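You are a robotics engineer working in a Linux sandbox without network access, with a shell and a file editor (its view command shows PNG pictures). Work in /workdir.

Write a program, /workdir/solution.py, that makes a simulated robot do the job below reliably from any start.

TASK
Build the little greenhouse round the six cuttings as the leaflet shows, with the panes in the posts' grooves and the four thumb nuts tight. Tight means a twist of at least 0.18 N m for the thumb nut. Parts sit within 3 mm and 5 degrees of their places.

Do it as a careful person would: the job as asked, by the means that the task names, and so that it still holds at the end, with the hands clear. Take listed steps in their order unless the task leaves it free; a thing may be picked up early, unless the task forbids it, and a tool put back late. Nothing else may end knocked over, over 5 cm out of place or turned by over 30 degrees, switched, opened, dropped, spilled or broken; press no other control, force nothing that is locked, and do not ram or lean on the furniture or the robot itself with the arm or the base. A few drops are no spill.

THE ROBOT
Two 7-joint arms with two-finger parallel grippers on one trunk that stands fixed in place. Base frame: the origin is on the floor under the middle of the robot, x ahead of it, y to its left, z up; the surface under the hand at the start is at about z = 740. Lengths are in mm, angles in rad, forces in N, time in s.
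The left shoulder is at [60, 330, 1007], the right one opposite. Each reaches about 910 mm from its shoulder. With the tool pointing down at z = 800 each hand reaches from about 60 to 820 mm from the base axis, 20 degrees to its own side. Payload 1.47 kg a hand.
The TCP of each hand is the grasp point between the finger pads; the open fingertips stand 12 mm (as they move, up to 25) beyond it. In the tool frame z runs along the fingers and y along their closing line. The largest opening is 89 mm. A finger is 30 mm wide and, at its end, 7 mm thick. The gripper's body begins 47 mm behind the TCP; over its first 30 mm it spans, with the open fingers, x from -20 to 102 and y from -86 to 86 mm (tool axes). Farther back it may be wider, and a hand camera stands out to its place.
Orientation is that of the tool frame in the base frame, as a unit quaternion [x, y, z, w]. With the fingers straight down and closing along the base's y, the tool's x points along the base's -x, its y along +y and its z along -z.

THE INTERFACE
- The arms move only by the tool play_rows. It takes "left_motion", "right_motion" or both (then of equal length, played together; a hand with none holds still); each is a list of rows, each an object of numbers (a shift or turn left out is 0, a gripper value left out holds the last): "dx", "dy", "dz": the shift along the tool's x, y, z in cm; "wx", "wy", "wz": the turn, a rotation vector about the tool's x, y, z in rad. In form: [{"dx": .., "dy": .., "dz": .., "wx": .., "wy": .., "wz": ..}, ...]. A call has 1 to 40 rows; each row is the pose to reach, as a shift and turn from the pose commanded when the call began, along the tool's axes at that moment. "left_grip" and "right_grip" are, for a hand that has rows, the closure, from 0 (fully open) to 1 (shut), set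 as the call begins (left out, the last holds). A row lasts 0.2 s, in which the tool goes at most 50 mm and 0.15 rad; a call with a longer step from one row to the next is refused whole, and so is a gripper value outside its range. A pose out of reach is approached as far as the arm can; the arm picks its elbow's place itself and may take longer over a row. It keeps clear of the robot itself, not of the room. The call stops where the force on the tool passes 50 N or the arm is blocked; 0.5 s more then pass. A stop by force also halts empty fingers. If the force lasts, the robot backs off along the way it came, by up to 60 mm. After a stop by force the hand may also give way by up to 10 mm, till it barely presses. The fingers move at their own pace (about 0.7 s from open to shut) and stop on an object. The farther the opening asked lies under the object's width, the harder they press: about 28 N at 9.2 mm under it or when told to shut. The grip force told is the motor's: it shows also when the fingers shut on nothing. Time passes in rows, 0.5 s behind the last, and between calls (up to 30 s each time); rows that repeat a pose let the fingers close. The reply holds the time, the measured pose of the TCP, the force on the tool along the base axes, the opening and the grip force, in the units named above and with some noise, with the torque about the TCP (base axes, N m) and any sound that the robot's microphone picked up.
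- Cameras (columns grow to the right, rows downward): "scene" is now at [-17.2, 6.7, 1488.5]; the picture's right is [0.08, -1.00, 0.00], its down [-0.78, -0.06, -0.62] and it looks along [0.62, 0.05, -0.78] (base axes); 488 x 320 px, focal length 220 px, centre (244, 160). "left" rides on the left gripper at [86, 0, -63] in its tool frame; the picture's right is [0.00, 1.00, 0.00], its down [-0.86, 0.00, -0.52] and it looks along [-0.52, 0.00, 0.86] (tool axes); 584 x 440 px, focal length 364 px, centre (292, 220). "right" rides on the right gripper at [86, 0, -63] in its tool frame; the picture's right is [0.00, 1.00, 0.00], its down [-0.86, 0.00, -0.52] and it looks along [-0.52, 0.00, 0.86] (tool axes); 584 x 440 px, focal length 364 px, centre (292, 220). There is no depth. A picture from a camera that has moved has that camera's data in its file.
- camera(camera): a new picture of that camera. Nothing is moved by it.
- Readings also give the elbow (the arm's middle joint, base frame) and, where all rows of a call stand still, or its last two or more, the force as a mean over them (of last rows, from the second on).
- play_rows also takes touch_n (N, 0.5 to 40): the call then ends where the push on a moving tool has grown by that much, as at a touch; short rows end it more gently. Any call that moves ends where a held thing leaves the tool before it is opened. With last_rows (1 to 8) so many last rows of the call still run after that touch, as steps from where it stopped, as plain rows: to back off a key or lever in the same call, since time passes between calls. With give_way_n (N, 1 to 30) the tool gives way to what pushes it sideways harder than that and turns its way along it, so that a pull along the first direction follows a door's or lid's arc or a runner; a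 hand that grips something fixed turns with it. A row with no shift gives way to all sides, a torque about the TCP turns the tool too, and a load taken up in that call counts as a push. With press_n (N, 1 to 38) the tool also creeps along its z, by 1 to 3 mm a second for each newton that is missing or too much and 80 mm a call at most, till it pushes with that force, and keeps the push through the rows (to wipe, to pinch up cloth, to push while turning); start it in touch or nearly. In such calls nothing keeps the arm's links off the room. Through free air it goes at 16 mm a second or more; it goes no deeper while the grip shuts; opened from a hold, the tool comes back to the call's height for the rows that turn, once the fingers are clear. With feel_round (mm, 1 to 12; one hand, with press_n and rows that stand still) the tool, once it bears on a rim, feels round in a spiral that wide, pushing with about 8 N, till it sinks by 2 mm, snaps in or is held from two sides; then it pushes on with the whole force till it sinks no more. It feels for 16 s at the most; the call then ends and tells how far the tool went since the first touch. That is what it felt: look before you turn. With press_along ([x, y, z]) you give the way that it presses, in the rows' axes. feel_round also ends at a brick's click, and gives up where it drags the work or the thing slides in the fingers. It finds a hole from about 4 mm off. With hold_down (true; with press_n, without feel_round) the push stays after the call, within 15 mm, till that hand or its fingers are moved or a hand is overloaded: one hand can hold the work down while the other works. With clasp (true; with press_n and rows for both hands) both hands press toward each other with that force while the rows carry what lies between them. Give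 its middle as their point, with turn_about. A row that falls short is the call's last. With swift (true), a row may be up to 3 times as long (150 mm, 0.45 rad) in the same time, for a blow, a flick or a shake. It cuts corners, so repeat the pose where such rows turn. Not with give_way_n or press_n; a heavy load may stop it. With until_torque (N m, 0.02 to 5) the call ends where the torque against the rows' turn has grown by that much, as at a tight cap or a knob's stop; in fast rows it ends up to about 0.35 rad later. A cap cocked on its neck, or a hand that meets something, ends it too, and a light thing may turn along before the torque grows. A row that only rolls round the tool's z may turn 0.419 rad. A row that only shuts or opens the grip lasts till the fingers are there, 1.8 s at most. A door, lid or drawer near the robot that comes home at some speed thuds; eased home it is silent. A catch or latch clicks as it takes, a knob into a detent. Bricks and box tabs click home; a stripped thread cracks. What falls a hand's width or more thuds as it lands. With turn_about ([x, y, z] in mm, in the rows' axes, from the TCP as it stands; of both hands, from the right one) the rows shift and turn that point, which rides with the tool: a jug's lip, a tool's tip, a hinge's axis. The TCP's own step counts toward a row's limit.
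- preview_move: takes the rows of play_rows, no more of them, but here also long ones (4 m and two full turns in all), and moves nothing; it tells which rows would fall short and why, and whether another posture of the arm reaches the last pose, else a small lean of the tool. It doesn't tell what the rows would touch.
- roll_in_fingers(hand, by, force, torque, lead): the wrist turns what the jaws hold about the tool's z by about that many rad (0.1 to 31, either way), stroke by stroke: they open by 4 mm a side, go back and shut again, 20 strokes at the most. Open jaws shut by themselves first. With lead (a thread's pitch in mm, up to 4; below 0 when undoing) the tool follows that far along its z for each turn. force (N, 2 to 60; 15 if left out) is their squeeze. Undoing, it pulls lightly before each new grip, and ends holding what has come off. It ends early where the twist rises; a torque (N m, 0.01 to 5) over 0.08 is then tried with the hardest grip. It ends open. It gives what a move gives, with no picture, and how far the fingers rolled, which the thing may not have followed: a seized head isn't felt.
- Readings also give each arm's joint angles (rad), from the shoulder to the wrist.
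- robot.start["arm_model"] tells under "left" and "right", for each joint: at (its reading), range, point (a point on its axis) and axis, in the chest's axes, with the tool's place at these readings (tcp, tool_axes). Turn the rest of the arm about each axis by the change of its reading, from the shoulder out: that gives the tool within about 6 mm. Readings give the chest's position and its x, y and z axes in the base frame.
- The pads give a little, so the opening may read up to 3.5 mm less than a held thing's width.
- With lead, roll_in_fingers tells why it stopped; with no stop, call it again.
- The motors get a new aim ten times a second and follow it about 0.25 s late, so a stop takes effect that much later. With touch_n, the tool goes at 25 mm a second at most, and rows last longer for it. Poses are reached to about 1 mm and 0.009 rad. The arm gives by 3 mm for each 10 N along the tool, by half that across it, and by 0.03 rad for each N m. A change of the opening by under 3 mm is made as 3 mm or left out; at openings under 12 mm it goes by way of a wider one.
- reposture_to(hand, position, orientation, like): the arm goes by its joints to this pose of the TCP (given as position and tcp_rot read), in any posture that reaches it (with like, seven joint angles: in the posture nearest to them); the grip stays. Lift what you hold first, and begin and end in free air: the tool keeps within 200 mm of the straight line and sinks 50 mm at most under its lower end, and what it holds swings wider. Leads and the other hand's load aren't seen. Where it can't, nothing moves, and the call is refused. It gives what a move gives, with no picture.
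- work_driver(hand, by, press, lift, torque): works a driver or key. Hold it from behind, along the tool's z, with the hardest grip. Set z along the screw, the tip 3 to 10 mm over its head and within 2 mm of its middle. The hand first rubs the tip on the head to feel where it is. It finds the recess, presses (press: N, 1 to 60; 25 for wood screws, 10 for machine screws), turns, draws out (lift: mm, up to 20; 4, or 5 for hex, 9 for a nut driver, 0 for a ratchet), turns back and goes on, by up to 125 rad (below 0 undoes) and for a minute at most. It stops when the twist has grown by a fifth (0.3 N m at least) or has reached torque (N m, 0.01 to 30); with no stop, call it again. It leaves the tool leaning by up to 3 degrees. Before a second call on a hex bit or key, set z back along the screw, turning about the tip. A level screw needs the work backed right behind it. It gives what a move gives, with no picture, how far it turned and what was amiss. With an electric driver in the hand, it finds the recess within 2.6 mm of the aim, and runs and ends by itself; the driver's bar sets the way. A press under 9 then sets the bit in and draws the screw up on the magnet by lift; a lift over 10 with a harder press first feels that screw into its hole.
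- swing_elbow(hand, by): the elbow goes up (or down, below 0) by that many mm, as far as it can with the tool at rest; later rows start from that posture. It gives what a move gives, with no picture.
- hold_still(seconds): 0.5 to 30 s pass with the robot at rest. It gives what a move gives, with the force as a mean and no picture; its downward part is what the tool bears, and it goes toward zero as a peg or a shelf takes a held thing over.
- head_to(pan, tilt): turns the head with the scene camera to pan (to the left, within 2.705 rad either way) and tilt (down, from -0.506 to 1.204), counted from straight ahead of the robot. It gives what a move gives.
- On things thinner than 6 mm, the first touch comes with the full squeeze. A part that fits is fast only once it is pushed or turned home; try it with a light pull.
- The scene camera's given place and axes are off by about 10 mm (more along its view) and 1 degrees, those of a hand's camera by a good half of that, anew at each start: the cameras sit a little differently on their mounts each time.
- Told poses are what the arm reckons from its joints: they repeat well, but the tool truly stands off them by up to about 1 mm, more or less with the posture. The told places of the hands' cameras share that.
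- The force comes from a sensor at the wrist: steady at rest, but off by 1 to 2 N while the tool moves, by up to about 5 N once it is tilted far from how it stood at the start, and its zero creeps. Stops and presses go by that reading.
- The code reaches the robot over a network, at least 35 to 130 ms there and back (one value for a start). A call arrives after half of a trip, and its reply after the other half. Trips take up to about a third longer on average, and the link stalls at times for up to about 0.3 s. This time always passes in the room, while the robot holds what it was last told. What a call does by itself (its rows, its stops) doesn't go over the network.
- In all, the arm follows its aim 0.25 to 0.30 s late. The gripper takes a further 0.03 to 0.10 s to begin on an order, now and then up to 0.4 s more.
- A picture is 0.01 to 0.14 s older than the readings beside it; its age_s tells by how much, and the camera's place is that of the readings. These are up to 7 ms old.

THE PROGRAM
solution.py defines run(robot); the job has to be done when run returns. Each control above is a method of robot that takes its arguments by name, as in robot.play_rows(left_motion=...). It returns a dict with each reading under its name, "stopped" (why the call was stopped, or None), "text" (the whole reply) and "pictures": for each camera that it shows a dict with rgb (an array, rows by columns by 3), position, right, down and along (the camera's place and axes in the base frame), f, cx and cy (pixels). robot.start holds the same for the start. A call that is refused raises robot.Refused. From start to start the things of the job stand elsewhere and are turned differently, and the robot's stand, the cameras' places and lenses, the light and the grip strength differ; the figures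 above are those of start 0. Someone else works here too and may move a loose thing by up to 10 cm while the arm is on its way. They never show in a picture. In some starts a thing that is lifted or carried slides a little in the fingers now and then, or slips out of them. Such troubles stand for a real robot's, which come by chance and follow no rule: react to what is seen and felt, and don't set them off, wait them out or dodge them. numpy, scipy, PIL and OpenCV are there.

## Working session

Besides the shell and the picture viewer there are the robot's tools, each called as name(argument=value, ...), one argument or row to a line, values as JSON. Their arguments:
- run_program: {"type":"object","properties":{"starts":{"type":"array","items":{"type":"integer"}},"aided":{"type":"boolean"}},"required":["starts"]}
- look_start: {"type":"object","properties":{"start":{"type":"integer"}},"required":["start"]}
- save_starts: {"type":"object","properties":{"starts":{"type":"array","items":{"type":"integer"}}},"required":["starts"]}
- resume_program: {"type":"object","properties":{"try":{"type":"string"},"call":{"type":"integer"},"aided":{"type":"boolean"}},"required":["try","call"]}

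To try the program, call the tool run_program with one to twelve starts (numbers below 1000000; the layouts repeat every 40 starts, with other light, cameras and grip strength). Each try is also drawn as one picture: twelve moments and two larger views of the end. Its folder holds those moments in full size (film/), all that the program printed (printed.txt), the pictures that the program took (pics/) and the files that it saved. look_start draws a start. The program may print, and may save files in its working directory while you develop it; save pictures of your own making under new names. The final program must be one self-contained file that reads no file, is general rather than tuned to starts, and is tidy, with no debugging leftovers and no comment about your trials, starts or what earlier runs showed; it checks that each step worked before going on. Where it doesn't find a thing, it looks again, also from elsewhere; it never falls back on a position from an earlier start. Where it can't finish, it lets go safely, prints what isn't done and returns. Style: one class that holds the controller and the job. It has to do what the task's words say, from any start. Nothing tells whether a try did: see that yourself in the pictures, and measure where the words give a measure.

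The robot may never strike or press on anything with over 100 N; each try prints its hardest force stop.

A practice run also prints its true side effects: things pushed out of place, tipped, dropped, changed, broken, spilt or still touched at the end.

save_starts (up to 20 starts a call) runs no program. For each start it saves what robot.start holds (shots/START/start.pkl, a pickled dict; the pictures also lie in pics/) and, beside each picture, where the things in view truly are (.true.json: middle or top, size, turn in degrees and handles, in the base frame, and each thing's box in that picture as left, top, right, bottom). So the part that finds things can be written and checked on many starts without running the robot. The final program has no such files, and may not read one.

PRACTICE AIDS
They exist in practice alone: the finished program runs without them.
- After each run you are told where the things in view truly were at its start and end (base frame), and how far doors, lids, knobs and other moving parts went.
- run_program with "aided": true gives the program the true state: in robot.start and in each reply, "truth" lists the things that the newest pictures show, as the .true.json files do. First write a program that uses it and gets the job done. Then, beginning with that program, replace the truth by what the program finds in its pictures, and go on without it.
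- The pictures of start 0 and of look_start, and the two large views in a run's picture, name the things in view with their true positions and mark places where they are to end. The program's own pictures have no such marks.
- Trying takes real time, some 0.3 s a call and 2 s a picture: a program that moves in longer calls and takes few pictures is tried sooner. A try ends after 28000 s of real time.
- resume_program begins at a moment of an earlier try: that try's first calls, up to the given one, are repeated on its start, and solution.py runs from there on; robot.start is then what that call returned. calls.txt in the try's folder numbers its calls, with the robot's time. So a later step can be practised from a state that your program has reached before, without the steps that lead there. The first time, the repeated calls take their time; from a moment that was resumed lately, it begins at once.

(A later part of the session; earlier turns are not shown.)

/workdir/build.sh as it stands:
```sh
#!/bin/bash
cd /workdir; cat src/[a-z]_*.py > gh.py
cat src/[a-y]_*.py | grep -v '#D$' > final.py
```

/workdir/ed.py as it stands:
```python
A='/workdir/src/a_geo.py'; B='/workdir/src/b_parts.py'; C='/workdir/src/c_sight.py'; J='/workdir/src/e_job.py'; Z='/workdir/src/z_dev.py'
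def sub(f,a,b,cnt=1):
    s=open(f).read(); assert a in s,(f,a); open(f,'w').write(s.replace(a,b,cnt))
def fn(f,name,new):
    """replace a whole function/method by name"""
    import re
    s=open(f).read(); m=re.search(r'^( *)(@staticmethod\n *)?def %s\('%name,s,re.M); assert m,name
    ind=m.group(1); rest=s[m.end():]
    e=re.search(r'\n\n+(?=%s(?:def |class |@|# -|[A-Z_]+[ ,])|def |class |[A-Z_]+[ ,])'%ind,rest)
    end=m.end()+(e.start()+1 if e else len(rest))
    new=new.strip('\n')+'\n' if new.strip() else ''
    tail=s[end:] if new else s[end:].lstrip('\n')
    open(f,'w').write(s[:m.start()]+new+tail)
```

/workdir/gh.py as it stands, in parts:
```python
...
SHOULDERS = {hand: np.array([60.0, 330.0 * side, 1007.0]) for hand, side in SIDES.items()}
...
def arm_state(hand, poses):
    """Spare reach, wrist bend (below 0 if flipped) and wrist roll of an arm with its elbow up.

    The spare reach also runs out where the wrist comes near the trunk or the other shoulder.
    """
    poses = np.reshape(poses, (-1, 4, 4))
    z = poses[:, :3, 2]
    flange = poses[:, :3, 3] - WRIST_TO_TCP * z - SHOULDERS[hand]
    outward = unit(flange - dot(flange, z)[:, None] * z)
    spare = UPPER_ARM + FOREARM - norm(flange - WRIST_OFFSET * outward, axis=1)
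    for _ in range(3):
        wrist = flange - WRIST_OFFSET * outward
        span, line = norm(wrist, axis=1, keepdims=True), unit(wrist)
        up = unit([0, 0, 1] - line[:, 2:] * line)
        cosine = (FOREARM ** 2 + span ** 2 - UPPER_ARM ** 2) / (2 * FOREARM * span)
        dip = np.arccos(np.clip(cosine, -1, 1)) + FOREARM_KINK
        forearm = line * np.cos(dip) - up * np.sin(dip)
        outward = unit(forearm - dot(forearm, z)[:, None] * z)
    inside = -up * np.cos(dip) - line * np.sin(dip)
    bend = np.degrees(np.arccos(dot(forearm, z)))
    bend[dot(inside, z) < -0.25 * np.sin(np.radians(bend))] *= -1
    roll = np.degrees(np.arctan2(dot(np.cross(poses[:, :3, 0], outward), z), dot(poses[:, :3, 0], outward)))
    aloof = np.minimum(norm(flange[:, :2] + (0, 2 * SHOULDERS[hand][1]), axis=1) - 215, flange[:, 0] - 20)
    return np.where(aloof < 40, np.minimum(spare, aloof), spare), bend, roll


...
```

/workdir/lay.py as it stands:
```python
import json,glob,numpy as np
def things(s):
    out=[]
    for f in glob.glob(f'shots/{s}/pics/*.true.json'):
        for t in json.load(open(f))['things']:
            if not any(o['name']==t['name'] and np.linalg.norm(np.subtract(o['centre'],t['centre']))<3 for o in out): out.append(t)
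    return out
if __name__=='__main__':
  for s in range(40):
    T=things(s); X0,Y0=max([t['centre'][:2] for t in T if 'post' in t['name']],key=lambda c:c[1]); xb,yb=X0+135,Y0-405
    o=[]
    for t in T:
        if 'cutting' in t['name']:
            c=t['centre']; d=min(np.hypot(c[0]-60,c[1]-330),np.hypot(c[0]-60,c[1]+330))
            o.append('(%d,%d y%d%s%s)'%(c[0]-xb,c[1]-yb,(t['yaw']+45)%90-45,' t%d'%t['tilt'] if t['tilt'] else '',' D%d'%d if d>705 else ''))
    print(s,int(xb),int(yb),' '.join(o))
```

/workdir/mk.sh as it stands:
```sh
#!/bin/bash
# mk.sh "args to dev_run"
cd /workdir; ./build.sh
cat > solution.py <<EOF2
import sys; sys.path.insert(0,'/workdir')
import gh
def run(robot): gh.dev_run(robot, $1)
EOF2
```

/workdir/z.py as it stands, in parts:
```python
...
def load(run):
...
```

```bash
cd /workdir && python3 - <<'E'
import pickle
s=pickle.load(open('runs/045_start254/end.pkl','rb')); print(s['now']['text'][-700:])
E
grep -h "  short \| short \[" runs/0[2-4]*/log.txt | grep -v "^7[89]\|301.9" | cut -c1-210 | head; python3 - <<'E'
import pickle,glob
s=pickle.load(open(glob.glob('/workdir/shots/0/start.pkl')[0],'rb'))
print(s['arm_model']['left'].keys() if isinstance(s['arm_model']['left'],dict) else '')
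print(s['arm_model']['left'])
E
```

```text
414, 1.075, -2.119]
left_elbow: [182.8, 181.0, 1233.8]
left hand out of reach, approached as far as the arm can: row 15 (row 15: the arm would meet the other arm; short by 5.0 mm and 0.035 rad)
right_position: [332.7, -499.9, 1080.9]
right_tcp_rot: [1.0, 0.002, -0.001, 0.0]
right_wrist_force: [-0.7, -0.7, 1.0]
right_wrist_torque: [0.11, -0.11, 0.01]
right_grip_width: 88.5
right_grip_force: 0.0
right_joint angles: [-0.52, -0.532, -0.026, 2.206, -0.016, 1.468, -0.546]
right_elbow: [-30.1, -280.0, 1286.1]
left joints allow a turn about the tool's z of: [0.873, -5.236]
chest position: [0.1, -0.1, 1007.0]
chest axes: [[1.0, 0.0, 0.0], [0.0, 1.0, 0.0], [0.0, 0.0, 1.0]]
head pan, tilt: [0.0, 0.852]
426 687s  short [677.55 -6.08 997.91] [0. 0.14 -0.99] [0. -0.99 -0.14] [0.31 93.12 -115.59] [150.25 -44.69 -19.46] [-0.02 -2.07 0.1] [-0.69 52.31 31.91 39.82 -15.3 88.98 109.21] clock: 687.0 left_position: [329
169 271s  short [592.4 151.99 833.78] [-0. 0. -1.] [0.25 -0.97 -0.] [157.9 49.01 -57.15] [151.88 -50.04 -66.58] [3.22 4.39 -75.95] [175.33 -73.51 -94.02 57.12 -77.98 92.48 52.6] clock: 271.2 left_position: [678
172 275s  short [681.58 -6.93 1072.51] [0.43 0.29 -0.86] [0.71 0.48 0.52] [8.83 84.11 73.15] [6.72 -13.65 4.19] [-11.22 -3.69 20.63] [174.98 -57.41 -91.9 62.4 -85.71 93.51 67.38] clock: 275.1 left_position: [68
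202 319s  short [681.66 -6.49 1073.06] [0.43 0.29 -0.86] [0.71 0.48 0.52] [8.74 84.19 73.11] [6.1 -13.54 4.69] [-10.84 -4.1 20.57] [175.73 -57.52 -92.07 61.31 -85.6 94.08 67.09] clock: 318.6 left_position: [680
214 337s  short [715.73 74.56 881.2] [0. 0. -1.] [0. 1. 0.] [9.7 79.02 111.32] [8.18 -18.35 -50.1] [0.26 -0.18 -0.24] [175.5 -72.42 -91.9 45.32 -75.97 101.13 132.12] clock: 337.4 left_position: [697.3, 82.6, 93
217 344s  short [682.03 -6.32 1073.13] [0.43 0.29 -0.86] [0.71 0.48 0.52] [8.48 84.3 73.05] [7.49 -14.42 4.1] [-10.6 -3.72 19.2] [175.5 -58.79 -89.73 61.59 -88.41 95.51 68.7] clock: 343.5 left_position: [680.9,
218 346s  short [715.41 74.07 881.06] [0. 0. -1.] [0. 1. 0.] [9.86 78.94 111.36] [-9.36 -6.23 -34.09] [-4.79 1.59 13.64] [175.38 -72.99 -93.91 49.5 -78.9 95.28 121.18] clock: 346.1 left_position: [709.1, 64.6, 
221 352s  short [681.69 -6.77 1072.97] [0.43 0.29 -0.86] [0.71 0.48 0.52] [8.63 84.23 73.09] [6.26 -13.9 4.34] [-10.81 -3.72 19.57] [175.21 -58.33 -90.41 62.22 -87.38 94.71 68.53] clock: 352.0 left_position: [6
222 354s  short [715.69 74.41 881.24] [0. 0. -1.] [0. 1. 0.] [9.76 78.98 111.32] [-11.69 -6.98 -38.41] [-5.19 1.82 15.59] [175.33 -75. -88.81 49.9 -84. 97.52 119.92] clock: 354.4 left_position: [708.6, 62.6, 91
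225 360s  short [682. -6.44 1073.16] [0.43 0.29 -0.86] [0.71 0.48 0.52] [8.45 84.32 73.05] [6.29 -13.93 4.8] [-10.61 -3.33 19.27] [175.38 -58.38 -90.41 61.99 -88.01 95. 68.93] clock: 360.1 left_position: [680.6
dict_keys(['at', 'range', 'point', 'axis', 'slides', 'tcp', 'tool_axes'])
{'at': [0.67911, -0.24592, -0.24871, 2.2033, -0.06493, 1.17845, -2.67873], 'range': [[-3.05433, 3.05433], [-2.02458, 2.05949], [-3.05433, 3.05433], [-0.05236, 3.15905], [-3.05433, 3.05433], [-1.65806, 3.10669], [-3.05433, 3.05433]], 'point': [[60.0, 330.0, 0.0], [60.0, 330.0, 0.0], [4.5, 374.8, 284.2], [51.0, 353.9, 296.6], [362.9, 204.0, 236.8], [362.9, 204.0, 236.8], [430.9, 170.1, 139.8]], 'axis': [[0.0, 0.0, -1.0], [0.6281, 0.7781, 0.0], [0.1895, -0.1529, -0.9699], [0.4231, 0.9041, -0.0599], [-0.8267, 0.4122, 0.383], [0.4463, 0.8949, 0.0], [0.0005, -0.0003, 1.0]], 'slides': [False, False, False, False, False, False, False], 'tcp': [430.8, 170.1, -10.0], 'tool_axes': [[-1.0, -0.0002, 0.0005], [-0.0002, 1.0, 0.0003], [-0.0005, 0.0003, -1.0]]}
```

```bash
cd /workdir && python3 - <<'E'
from ed import *
sub(A,"np.minimum(norm(flange[:, :2] + (0, 2 * SHOULDERS[hand][1]), axis=1) - 215, flange[:, 0] - 20)",
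"np.minimum(np.hypot(flange[:, 0], 0.65 * (flange[:, 1] + 2 * SHOULDERS[hand][1])) - 126, flange[:, 0] - 20)")
E
./build.sh; python3 sim.py 28; ./mk.sh "last=4,max_setbacks=40,drop={'cutting':.1,'post':.4,'short pane':.4,'long pane':.4,'thumb nut':.2}"
```

```text
28 (565,65) c_r-80:14 c*0l35:8 Sr0:1 Sr15:2 Lr0:2 Lr-5:3 Rl0:1 FAIL no hand can take the next part 42s
```

run_program(
  starts=[259,260,262,263],
  aided=true,
)

```text
start 259: the program ran to its end; ended at 775 s after 411 calls; force stops 0; side effects: none; picture: runs/046_start259/film.png
truly, at the start (base frame, mm): cocoon cutting middle [444.0, -177.0, 791.0], turned -27.0 degrees; cocoon cutting middle [458.0, 68.0, 791.0], turned 161.0 degrees; cocoon cutting middle [457.0, -248.0, 791.0], turned 87.0 degrees; cocoon cutting middle [534.0, -58.0, 791.0], turned -145.0 degrees; cocoon cutting middle [545.0, -223.0, 791.0], turned -155.0 degrees; cocoon cutting middle [548.0, -389.0, 771.0], turned -21.0 degrees; corner post middle [480.0, 520.0, 799.0], turned 0.0 degrees; corner post middle [480.0, 458.0, 799.0], turned -180.0 degrees; corner post middle [480.0, 396.0, 799.0], turned -90.0 degrees; corner post middle [480.0, 334.0, 799.0], turned 90.0 degrees; long pane middle [735.0, -185.0, 796.0], turned -90.0 degrees; long pane middle [690.0, -185.0, 796.0], turned -90.0 degrees; short pane middle [645.0, -185.0, 796.0], turned -90.0 degrees; short pane middle [600.0, -185.0, 796.0], turned -90.0 degrees; greenhouse roof middle [662.0, 488.0, 765.0], turned 172.0 degrees; thumb nut middle [414.0, 526.0, 755.0], turned 101.0 degrees
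truly, at the end (base frame, mm): cocoon cutting middle [618.0, 114.0, 805.0], turned 90.0 degrees; cocoon cutting middle [556.0, 115.0, 805.0], turned 89.0 degrees; cocoon cutting middle [555.0, 174.0, 805.0], turned 180.0 degrees; cocoon cutting middle [555.0, 56.0, 805.0], turned 90.0 degrees; cocoon cutting middle [545.0, -223.0, 791.0], turned -155.0 degrees; cocoon cutting middle [548.0, -389.0, 771.0], turned -21.0 degrees; corner post middle [480.0, 520.0, 799.0], turned 0.0 degrees; corner post middle [480.0, 458.0, 799.0], turned -180.0 degrees; corner post middle [480.0, 396.0, 799.0], turned -90.0 degrees; corner post middle [480.0, 334.0, 799.0], turned 90.0 degrees; long pane middle [735.0, -185.0, 796.0], turned -90.0 degrees; long pane middle [690.0, -185.0, 796.0], turned -90.0 degrees; short pane middle [645.0, -185.0, 796.0], turned -90.0 degrees; short pane middle [600.0, -185.0, 796.0], turned -90.0 degrees; greenhouse roof middle [662.0, 488.0, 765.0], turned 172.0 degrees; thumb nut middle [414.0, 526.0, 755.0], turned 101.0 degrees
Setback: a cutting is not where it was
Setback: a cutting is not where it was
Setback: a cutting is not where it was
Setback: a cutting is not where it was
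Setback: a cutting is not where it was
Setback: a cutting is not where it was
Setback: a cutting is not where it was
Setback: a cutting is not where it was
Setback: a cutting is not where it was
Setback: a cutting is not where it was
Setback: a cutting is not where it was
FAILED Setback('a cutting is not where it was')
calls 411

start 260: the program ran to its end; ended at 848 s after 510 calls; force stops 0; side effects: none; picture: runs/046_start260/film.png
truly, at the start (base frame, mm): cocoon cutting middle [424.0, -66.0, 791.0], turned 130.0 degrees; cocoon cutting middle [380.0, -396.0, 791.0], turned -75.0 degrees; cocoon cutting middle [458.0, -565.0, 785.0], turned 51.0 degrees; cocoon cutting middle [768.0, -355.0, 791.0], turned -70.0 degrees; cocoon cutting middle [435.0, -262.0, 791.0], turned 17.0 degrees; cocoon cutting middle [461.0, -385.0, 791.0], turned 106.0 degrees; corner post middle [430.0, 320.0, 799.0], turned 0.0 degrees; corner post middle [430.0, 258.0, 799.0], turned -180.0 degrees; corner post middle [430.0, 196.0, 799.0], turned -90.0 degrees; corner post middle [430.0, 134.0, 799.0], turned 90.0 degrees; long pane middle [685.0, -385.0, 796.0], turned -90.0 degrees; long pane middle [640.0, -385.0, 796.0], turned -90.0 degrees; short pane middle [595.0, -385.0, 796.0], turned -90.0 degrees; short pane middle [550.0, -385.0, 796.0], turned -90.0 degrees; greenhouse roof middle [585.0, 300.0, 765.0], turned 89.0 degrees; thumb nut middle [373.0, -225.0, 755.0], turned -70.0 degrees
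truly, at the end (base frame, mm): cocoon cutting middle [596.0, -84.0, 805.0], turned -180.0 degrees; cocoon cutting middle [597.0, -142.0, 805.0], turned 0.0 degrees; cocoon cutting middle [534.0, -142.0, 805.0], turned 90.0 degrees; cocoon cutting middle [596.0, -26.0, 805.0], turned 0.0 degrees; cocoon cutting middle [534.0, -84.0, 805.0], turned -1.0 degrees; cocoon cutting middle [533.0, -26.0, 805.0], turned 179.0 degrees; corner post middle [641.0, -188.0, 816.0], turned 90.0 degrees; corner post middle [640.0, 18.0, 816.0], turned -180.0 degrees; corner post middle [490.0, 19.0, 816.0], turned -90.0 degrees; corner post middle [490.0, -188.0, 816.0], turned -1.0 degrees; long pane middle [641.0, -84.0, 818.0], turned 90.0 degrees; long pane middle [490.0, -83.0, 818.0], turned 90.0 degrees; short pane middle [565.0, 19.0, 818.0], turned 0.0 degrees; short pane middle [566.0, -188.0, 818.0], turned 0.0 degrees; greenhouse roof middle [585.0, 300.0, 765.0], turned 89.0 degrees; thumb nut middle [373.0, -225.0, 755.0], turned -70.0 degrees
Setback: a post was dropped
Setback: a post was dropped
ok
calls 510

start 262: the program ran to its end; ended at 2244 s after 1215 calls; force stops 0; side effects: none; picture: runs/046_start262/film.png
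truly, at the start (base frame, mm): cocoon cutting middle [394.0, 192.0, 791.0], turned -39.0 degrees; cocoon cutting middle [451.0, -152.0, 791.0], turned -19.0 degrees; cocoon cutting middle [470.0, -285.0, 791.0], turned 160.0 degrees; cocoon cutting middle [538.0, -50.0, 791.0], turned 2.0 degrees; cocoon cutting middle [743.0, -158.0, 791.0], turned 77.0 degrees; cocoon cutting middle [564.0, -312.0, 791.0], turned -150.0 degrees; corner post middle [430.0, 520.0, 799.0], turned 0.0 degrees; corner post middle [430.0, 458.0, 799.0], turned -180.0 degrees; corner post middle [430.0, 396.0, 799.0], turned -90.0 degrees; corner post middle [430.0, 334.0, 799.0], turned 90.0 degrees; long pane middle [685.0, -185.0, 796.0], turned -90.0 degrees; long pane middle [640.0, -185.0, 796.0], turned -90.0 degrees; short pane middle [595.0, -185.0, 796.0], turned -90.0 degrees; short pane middle [550.0, -185.0, 796.0], turned -90.0 degrees; greenhouse roof middle [568.0, 535.0, 765.0], turned 100.0 degrees; thumb nut middle [652.0, 328.0, 755.0], turned 11.0 degrees
truly, at the end (base frame, mm): cocoon cutting middle [597.0, 116.0, 805.0], turned -90.0 degrees; cocoon cutting middle [533.0, 173.0, 805.0], turned 90.0 degrees; cocoon cutting middle [534.0, 114.0, 805.0], turned 180.0 degrees; cocoon cutting middle [533.0, 56.0, 805.0], turned 0.0 degrees; cocoon cutting middle [596.0, 173.0, 805.0], turned 0.0 degrees; cocoon cutting middle [597.0, 56.0, 805.0], turned 0.0 degrees; corner post middle [490.0, 12.0, 816.0], turned 0.0 degrees; corner post middle [640.0, 218.0, 816.0], turned -180.0 degrees; corner post middle [490.0, 218.0, 816.0], turned -91.0 degrees; corner post middle [640.0, 12.0, 816.0], turned 90.0 degrees; long pane middle [640.0, 115.0, 818.0], turned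 90.0 degrees; long pane middle [490.0, 115.0, 818.0], turned -90.0 degrees; short pane middle [566.0, 217.0, 818.0], turned 0.0 degrees; short pane middle [565.0, 11.0, 818.0], turned -180.0 degrees; greenhouse roof middle [568.0, 535.0, 765.0], turned 100.0 degrees; thumb nut middle [652.0, 328.0, 755.0], turned 11.0 degrees
Setback: a cutting slipped out
Setback: a post was dropped
Setback: a post slipped out
Setback: a post was dropped
Setback: a short pane slipped out
Setback: a short pane was dropped
Setback: a short pane is not where it was
Setback: a short pane is not where it was
Setback: a short pane is not where it was
Setback: a short pane is not where it was
Setback: a short pane was dropped
Setback: a short pane was dropped
Setback: a long pane was dropped
ok
calls 1215

start 263: the program ran to its end; ended at 4717 s after 2565 calls; force stops 0; side effects: gh pane3 on the floor; picture: runs/046_start263/film.png
truly, at the start (base frame, mm): cocoon cutting middle [381.0, -441.0, 791.0], turned 76.0 degrees; cocoon cutting middle [465.0, -543.0, 773.0], turned -5.0 degrees; cocoon cutting middle [378.0, -372.0, 791.0], turned 108.0 degrees; cocoon cutting middle [503.0, -272.0, 791.0], turned -65.0 degrees; cocoon cutting middle [483.0, -340.0, 791.0], turned -90.0 degrees; cocoon cutting middle [372.0, -181.0, 791.0], turned -14.0 degrees; corner post middle [430.0, 370.0, 799.0], turned 0.0 degrees; corner post middle [430.0, 308.0, 799.0], turned -180.0 degrees; corner post middle [430.0, 246.0, 799.0], turned -90.0 degrees; corner post middle [430.0, 184.0, 799.0], turned 90.0 degrees; long pane middle [685.0, -335.0, 796.0], turned -90.0 degrees; long pane middle [640.0, -335.0, 796.0], turned -90.0 degrees; short pane middle [595.0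, -335.0, 796.0], turned -90.0 degrees; short pane middle [550.0, -335.0, 796.0], turned -90.0 degrees; greenhouse roof middle [585.0, 326.0, 765.0], turned 75.0 degrees; thumb nut middle [476.0, 120.0, 755.0], turned -95.0 degrees
truly, at the end (base frame, mm): cocoon cutting middle [533.0, -93.0, 805.0], turned 180.0 degrees; cocoon cutting middle [596.0, -92.0, 805.0], turned 0.0 degrees; cocoon cutting middle [533.0, 24.0, 805.0], turned 90.0 degrees; cocoon cutting middle [597.0, 24.0, 805.0], turned 0.0 degrees; cocoon cutting middle [535.0, -33.0, 805.0], turned 0.0 degrees; cocoon cutting middle [597.0, -35.0, 805.0], turned 0.0 degrees; corner post middle [490.0, -137.0, 816.0], turned 1.0 degrees; corner post middle [640.0, 68.0, 816.0], turned 180.0 degrees; corner post middle [490.0, 69.0, 816.0], turned -90.0 degrees; corner post middle [640.0, -137.0, 816.0], turned 91.0 degrees; long pane middle [640.0, -35.0, 818.0], turned 90.0 degrees; long pane middle [491.0, -34.0, 818.0], turned 90.0 degrees; short pane middle [565.0, -137.0, 818.0], turned 0.0 degrees; short pane middle [218.0, -246.0, 1.0], turned -178.0 degrees; greenhouse roof middle [585.0, 326.0, 765.0], turned 75.0 degrees; thumb nut middle [386.0, 84.0, 755.0], turned -121.0 degrees
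Setback: a cutting is not where it was
Setback: a cutting slipped out
Setback: a post was dropped
Setback: a post slipped out
Setback: a post was dropped
Setback: a post was dropped
Setback: a post was dropped
Setback: a post was dropped
Setback: a post was dropped
Setback: a short pane was dropped
Setback: a short pane is not where it was
Setback: a short pane was dropped
Setback: a short pane is not where it was
Setback: a short pane was dropped
Setback: a short pane is not where it was
Setback: a short pane was dropped
Setback: a short pane was dropped
Setback: a short pane is not where it was
Setback: a short pane was dropped
Setback: a short pane is not where it was
Setback: a short pane is not where it was
Setback: a short pane was not found
Setback: a short pane was not found
FAILED RuntimeError('too many: a short pane was not found')
calls 2565
```

```bash
cd /workdir; cat runs/046_start259/log.txt | cut -c1-220 | tail -90
```

```text
258 484s  standing cutting 0.55 True
258 484s  add cutting True [-39.46 -336.53 -0.45] 0.09 err [1.3 0.8 -0.5] yaw -0 tilt 0/0
258 484s move cutting right seat lean 0 2.46 0.90 [-39.46 -336.53 -0.45] 0.09 [30.74 -58.14 14.]
260 488s  measure cutting 0.63 0.63 [-0.12 0.49 0.23] err [1.2 1.3 -0.2] yaw -0 tilt 0/0
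263 492s  measure cutting 0.37 0.10 [0.05 0.02 0.02] err [1.2 1.3 -0.2] yaw -0 tilt 0/0
263 492s SETBACK a cutting is not where it was
270 505s  base 0.66 [0.16 -0.11 0.07] [585.88 114.21 749.07] -0.25
270 505s TRUE [([545.0, -223.0, 791.0], -155.0, 0)]
281 525s  standing cutting 0.51 True
281 525s  add cutting True [-39.42 -336.36 -0.29] 0.04 err [1.5 0.9 -0.2] yaw -0 tilt 0/0
281 525s move cutting right seat lean 0 2.48 0.90 [-39.42 -336.36 -0.29] 0.04 [30.74 -58.14 13.93]
283 529s  measure cutting 0.67 0.67 [-0.38 0.16 0.26] err [1.1 1. 0.] yaw -0 tilt 0/0
286 533s  measure cutting 0.40 0.15 [0.07 0.03 0.11] err [1.1 1. 0.1] yaw -0 tilt 0/0
286 533s SETBACK a cutting is not where it was
293 546s  base 0.66 [-0.14 0.04 -0.08] [585.74 114.25 748.99] -0.28
293 546s TRUE [([545.0, -223.0, 791.0], -155.0, 0)]
294 549s  unwind left [-0.69 -34.61 -22.52 126.68 -12.38 86. -18.62]
303 568s  unwind right [-64.92 -34.32 23.2 126.51 13.12 85.6 -46.7]
308 576s  standing cutting 0.52 True
308 576s  add cutting True [-39.62 -336.35 -0.53] 0.11 err [1.2 0.9 -0.5] yaw -1 tilt 0/0
308 576s move cutting right seat lean 0 2.46 0.90 [-39.62 -336.35 -0.53] 0.11 [30.72 -58.15 14.01]
310 581s  measure cutting 0.63 0.64 [0.08 0.33 0.41] err [1.3 1.2 -0.1] yaw -0 tilt 0/0
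313 585s  measure cutting 0.37 0.10 [0.08 0.05 0.08] err [1.3 1.2 -0.1] yaw 0 tilt 0/0
313 585s SETBACK a cutting is not where it was
320 598s  base 0.66 [-0.14 -0.02 -0.03] [585.6 114.22 748.96] -0.27
320 598s TRUE [([545.0, -223.0, 791.0], -155.0, 0)]
330 618s  unwind right [-140.37 53. 136.48 124.62 -33.29 97.8 4.7]
333 628s  standing cutting 0.52 True
333 628s  add cutting True [-39.17 -336.46 -0.5] 0.01 err [1.4 0.8 -0.5] yaw -0 tilt 0/0
333 628s move cutting right seat lean 0 2.45 0.90 [-39.17 -336.46 -0.5] 0.01 [30.72 -58.15 14.04]
335 632s  measure cutting 0.66 0.66 [-0.27 0.52 0.3] err [1.2 1.2 -0.2] yaw -0 tilt 0/0
338 636s  measure cutting 0.39 0.13 [0.08 0.11 0.27] err [1.3 1.3 0.] yaw -0 tilt 0/0
338 636s SETBACK a cutting is not where it was
345 649s  base 0.67 [0.04 -0.12 0.02] [585.64 114.1 748.97] -0.28
345 649s TRUE [([545.0, -223.0, 791.0], -155.0, 0)]
356 669s  standing cutting 0.51 True
356 669s  add cutting True [-39.35 -336.12 -0.29] 0.06 err [1.3 1. -0.3] yaw -0 tilt 0/0
356 669s move cutting right seat lean 0 2.46 0.90 [-39.35 -336.12 -0.29] 0.06 [30.72 -58.15 14.03]
358 674s  measure cutting 0.66 0.67 [-0.08 0.07 0.23] err [1.2 1. -0.1] yaw 0 tilt 0/0
361 678s  measure cutting 0.42 0.18 [0.06 0.02 0.02] err [1.2 1. -0.1] yaw 0 tilt 0/0
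361 678s SETBACK a cutting is not where it was
368 690s  base 0.66 [0.12 0.11 -0.14] [585.75 114.21 748.84] -0.30
368 690s TRUE [([545.0, -223.0, 791.0], -155.0, 0)]
369 694s  unwind left [-1.09 -34.61 -22.17 126.62 -12.38 86.12 -18.79]
380 716s  unwind right [-139.52 52.88 136.71 123.87 -33.69 98.72 5.61]
383 724s  standing cutting 0.55 True
383 724s  add cutting True [-39.54 -336.46 -0.13] 0.09 err [1.3 0.8 -0.3] yaw 0 tilt 0/0
383 724s move cutting right seat lean 0 2.41 0.90 [-39.54 -336.46 -0.13] 0.09 [30.7 -58.16 14.16]
385 729s  measure cutting 0.65 0.65 [-0.1 0.36 0.18] err [1.2 1.1 -0.1] yaw 0 tilt 0/0
388 733s  measure cutting 0.36 0.08 [0.05 0.09 0.09] err [1.2 1.1 -0.] yaw -0 tilt 0/0
388 733s SETBACK a cutting is not where it was
395 746s  base 0.66 [-0.18 -0.03 0.05] [585.57 114.19 748.89] -0.26
395 746s TRUE [([545.0, -223.0, 791.0], -155.0, 0)]
406 766s  standing cutting 0.51 True
406 766s  add cutting True [-39.17 -336.38 -0.14] 0.03 err [1.4 0.8 -0.2] yaw -0 tilt 0/0
406 766s move cutting right seat lean 0 2.43 0.90 [-39.17 -336.38 -0.14] 0.03 [30.73 -58.14 14.11]
408 771s  measure cutting 0.66 0.66 [-0.3 0.35 0.25] err [1.1 1.1 0.] yaw -0 tilt 0/0
411 775s  measure cutting 0.42 0.18 [0.02 0.03 -0.04] err [1.1 1.1 -0.] yaw -0 tilt 0/0
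411 775s SETBACK a cutting is not where it was
Traceback (most recent call last):
  File "/workdir/gh.py", line 2412, in dev_run
    stage()
    ~~~~~^^
  File "/workdir/gh.py", line 2228, in <lambda>
    return [self.survey, self.bring_near] + [lambda sorts=sorts: self.install(*sorts) for sorts in ((POT,), (POST,), PANES, (ROOF,), (NUT,))] + [self.finish]
                                                                 ~~~~~~~~~~~~^^^^^^^^
  File "/workdir/gh.py", line 2195, in install
    self.work_off(lambda: any(map(self.free_seats, sorts)), act)
    ~~~~~~~~~~~~~^^^^^^^^^^^^^^^^^^^^^^^^^^^^^^^^^^^^^^^^^^^^^^^
  File "/workdir/gh.py", line 2103, in work_off
    act()
    ~~~^^
  File "/workdir/gh.py", line 2191, in act
    self.move_one(*[(group, self.free_seats(group[0].kind)) for group in groups])
    ~~~~~~~~~~~~~^^^^^^^^^^^^^^^^^^^^^^^^^^^^^^^^^^^^^^^^^^^^^^^^^^^^^^^^^^^^^^^^
  File "/workdir/gh.py", line 2120, in move_one
    return self.carry_out(move)
           ~~~~~~~~~~~~~~^^^^^^
  File "/workdir/gh.py", line 1977, in carry_out
    self.take(hand, part, move.way)
    ~~~~~~~~~^^^^^^^^^^^^^^^^^^^^^^
  File "/workdir/gh.py", line 2350, in take
    real_take(self, hand, part, way)
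    ~~~~~~~~~^^^^^^^^^^^^^^^^^^^^^^^
  File "/workdir/gh.py", line 1742, in take
    self.measure_part(part, views)
    ~~~~~~~~~~~~~~~~~^^^^^^^^^^^^^
  File "/workdir/gh.py", line 1521, in measure_part
    raise Setback(f'a {part.kind.name} is not where it was')
gh.Setback: a cutting is not where it was
```

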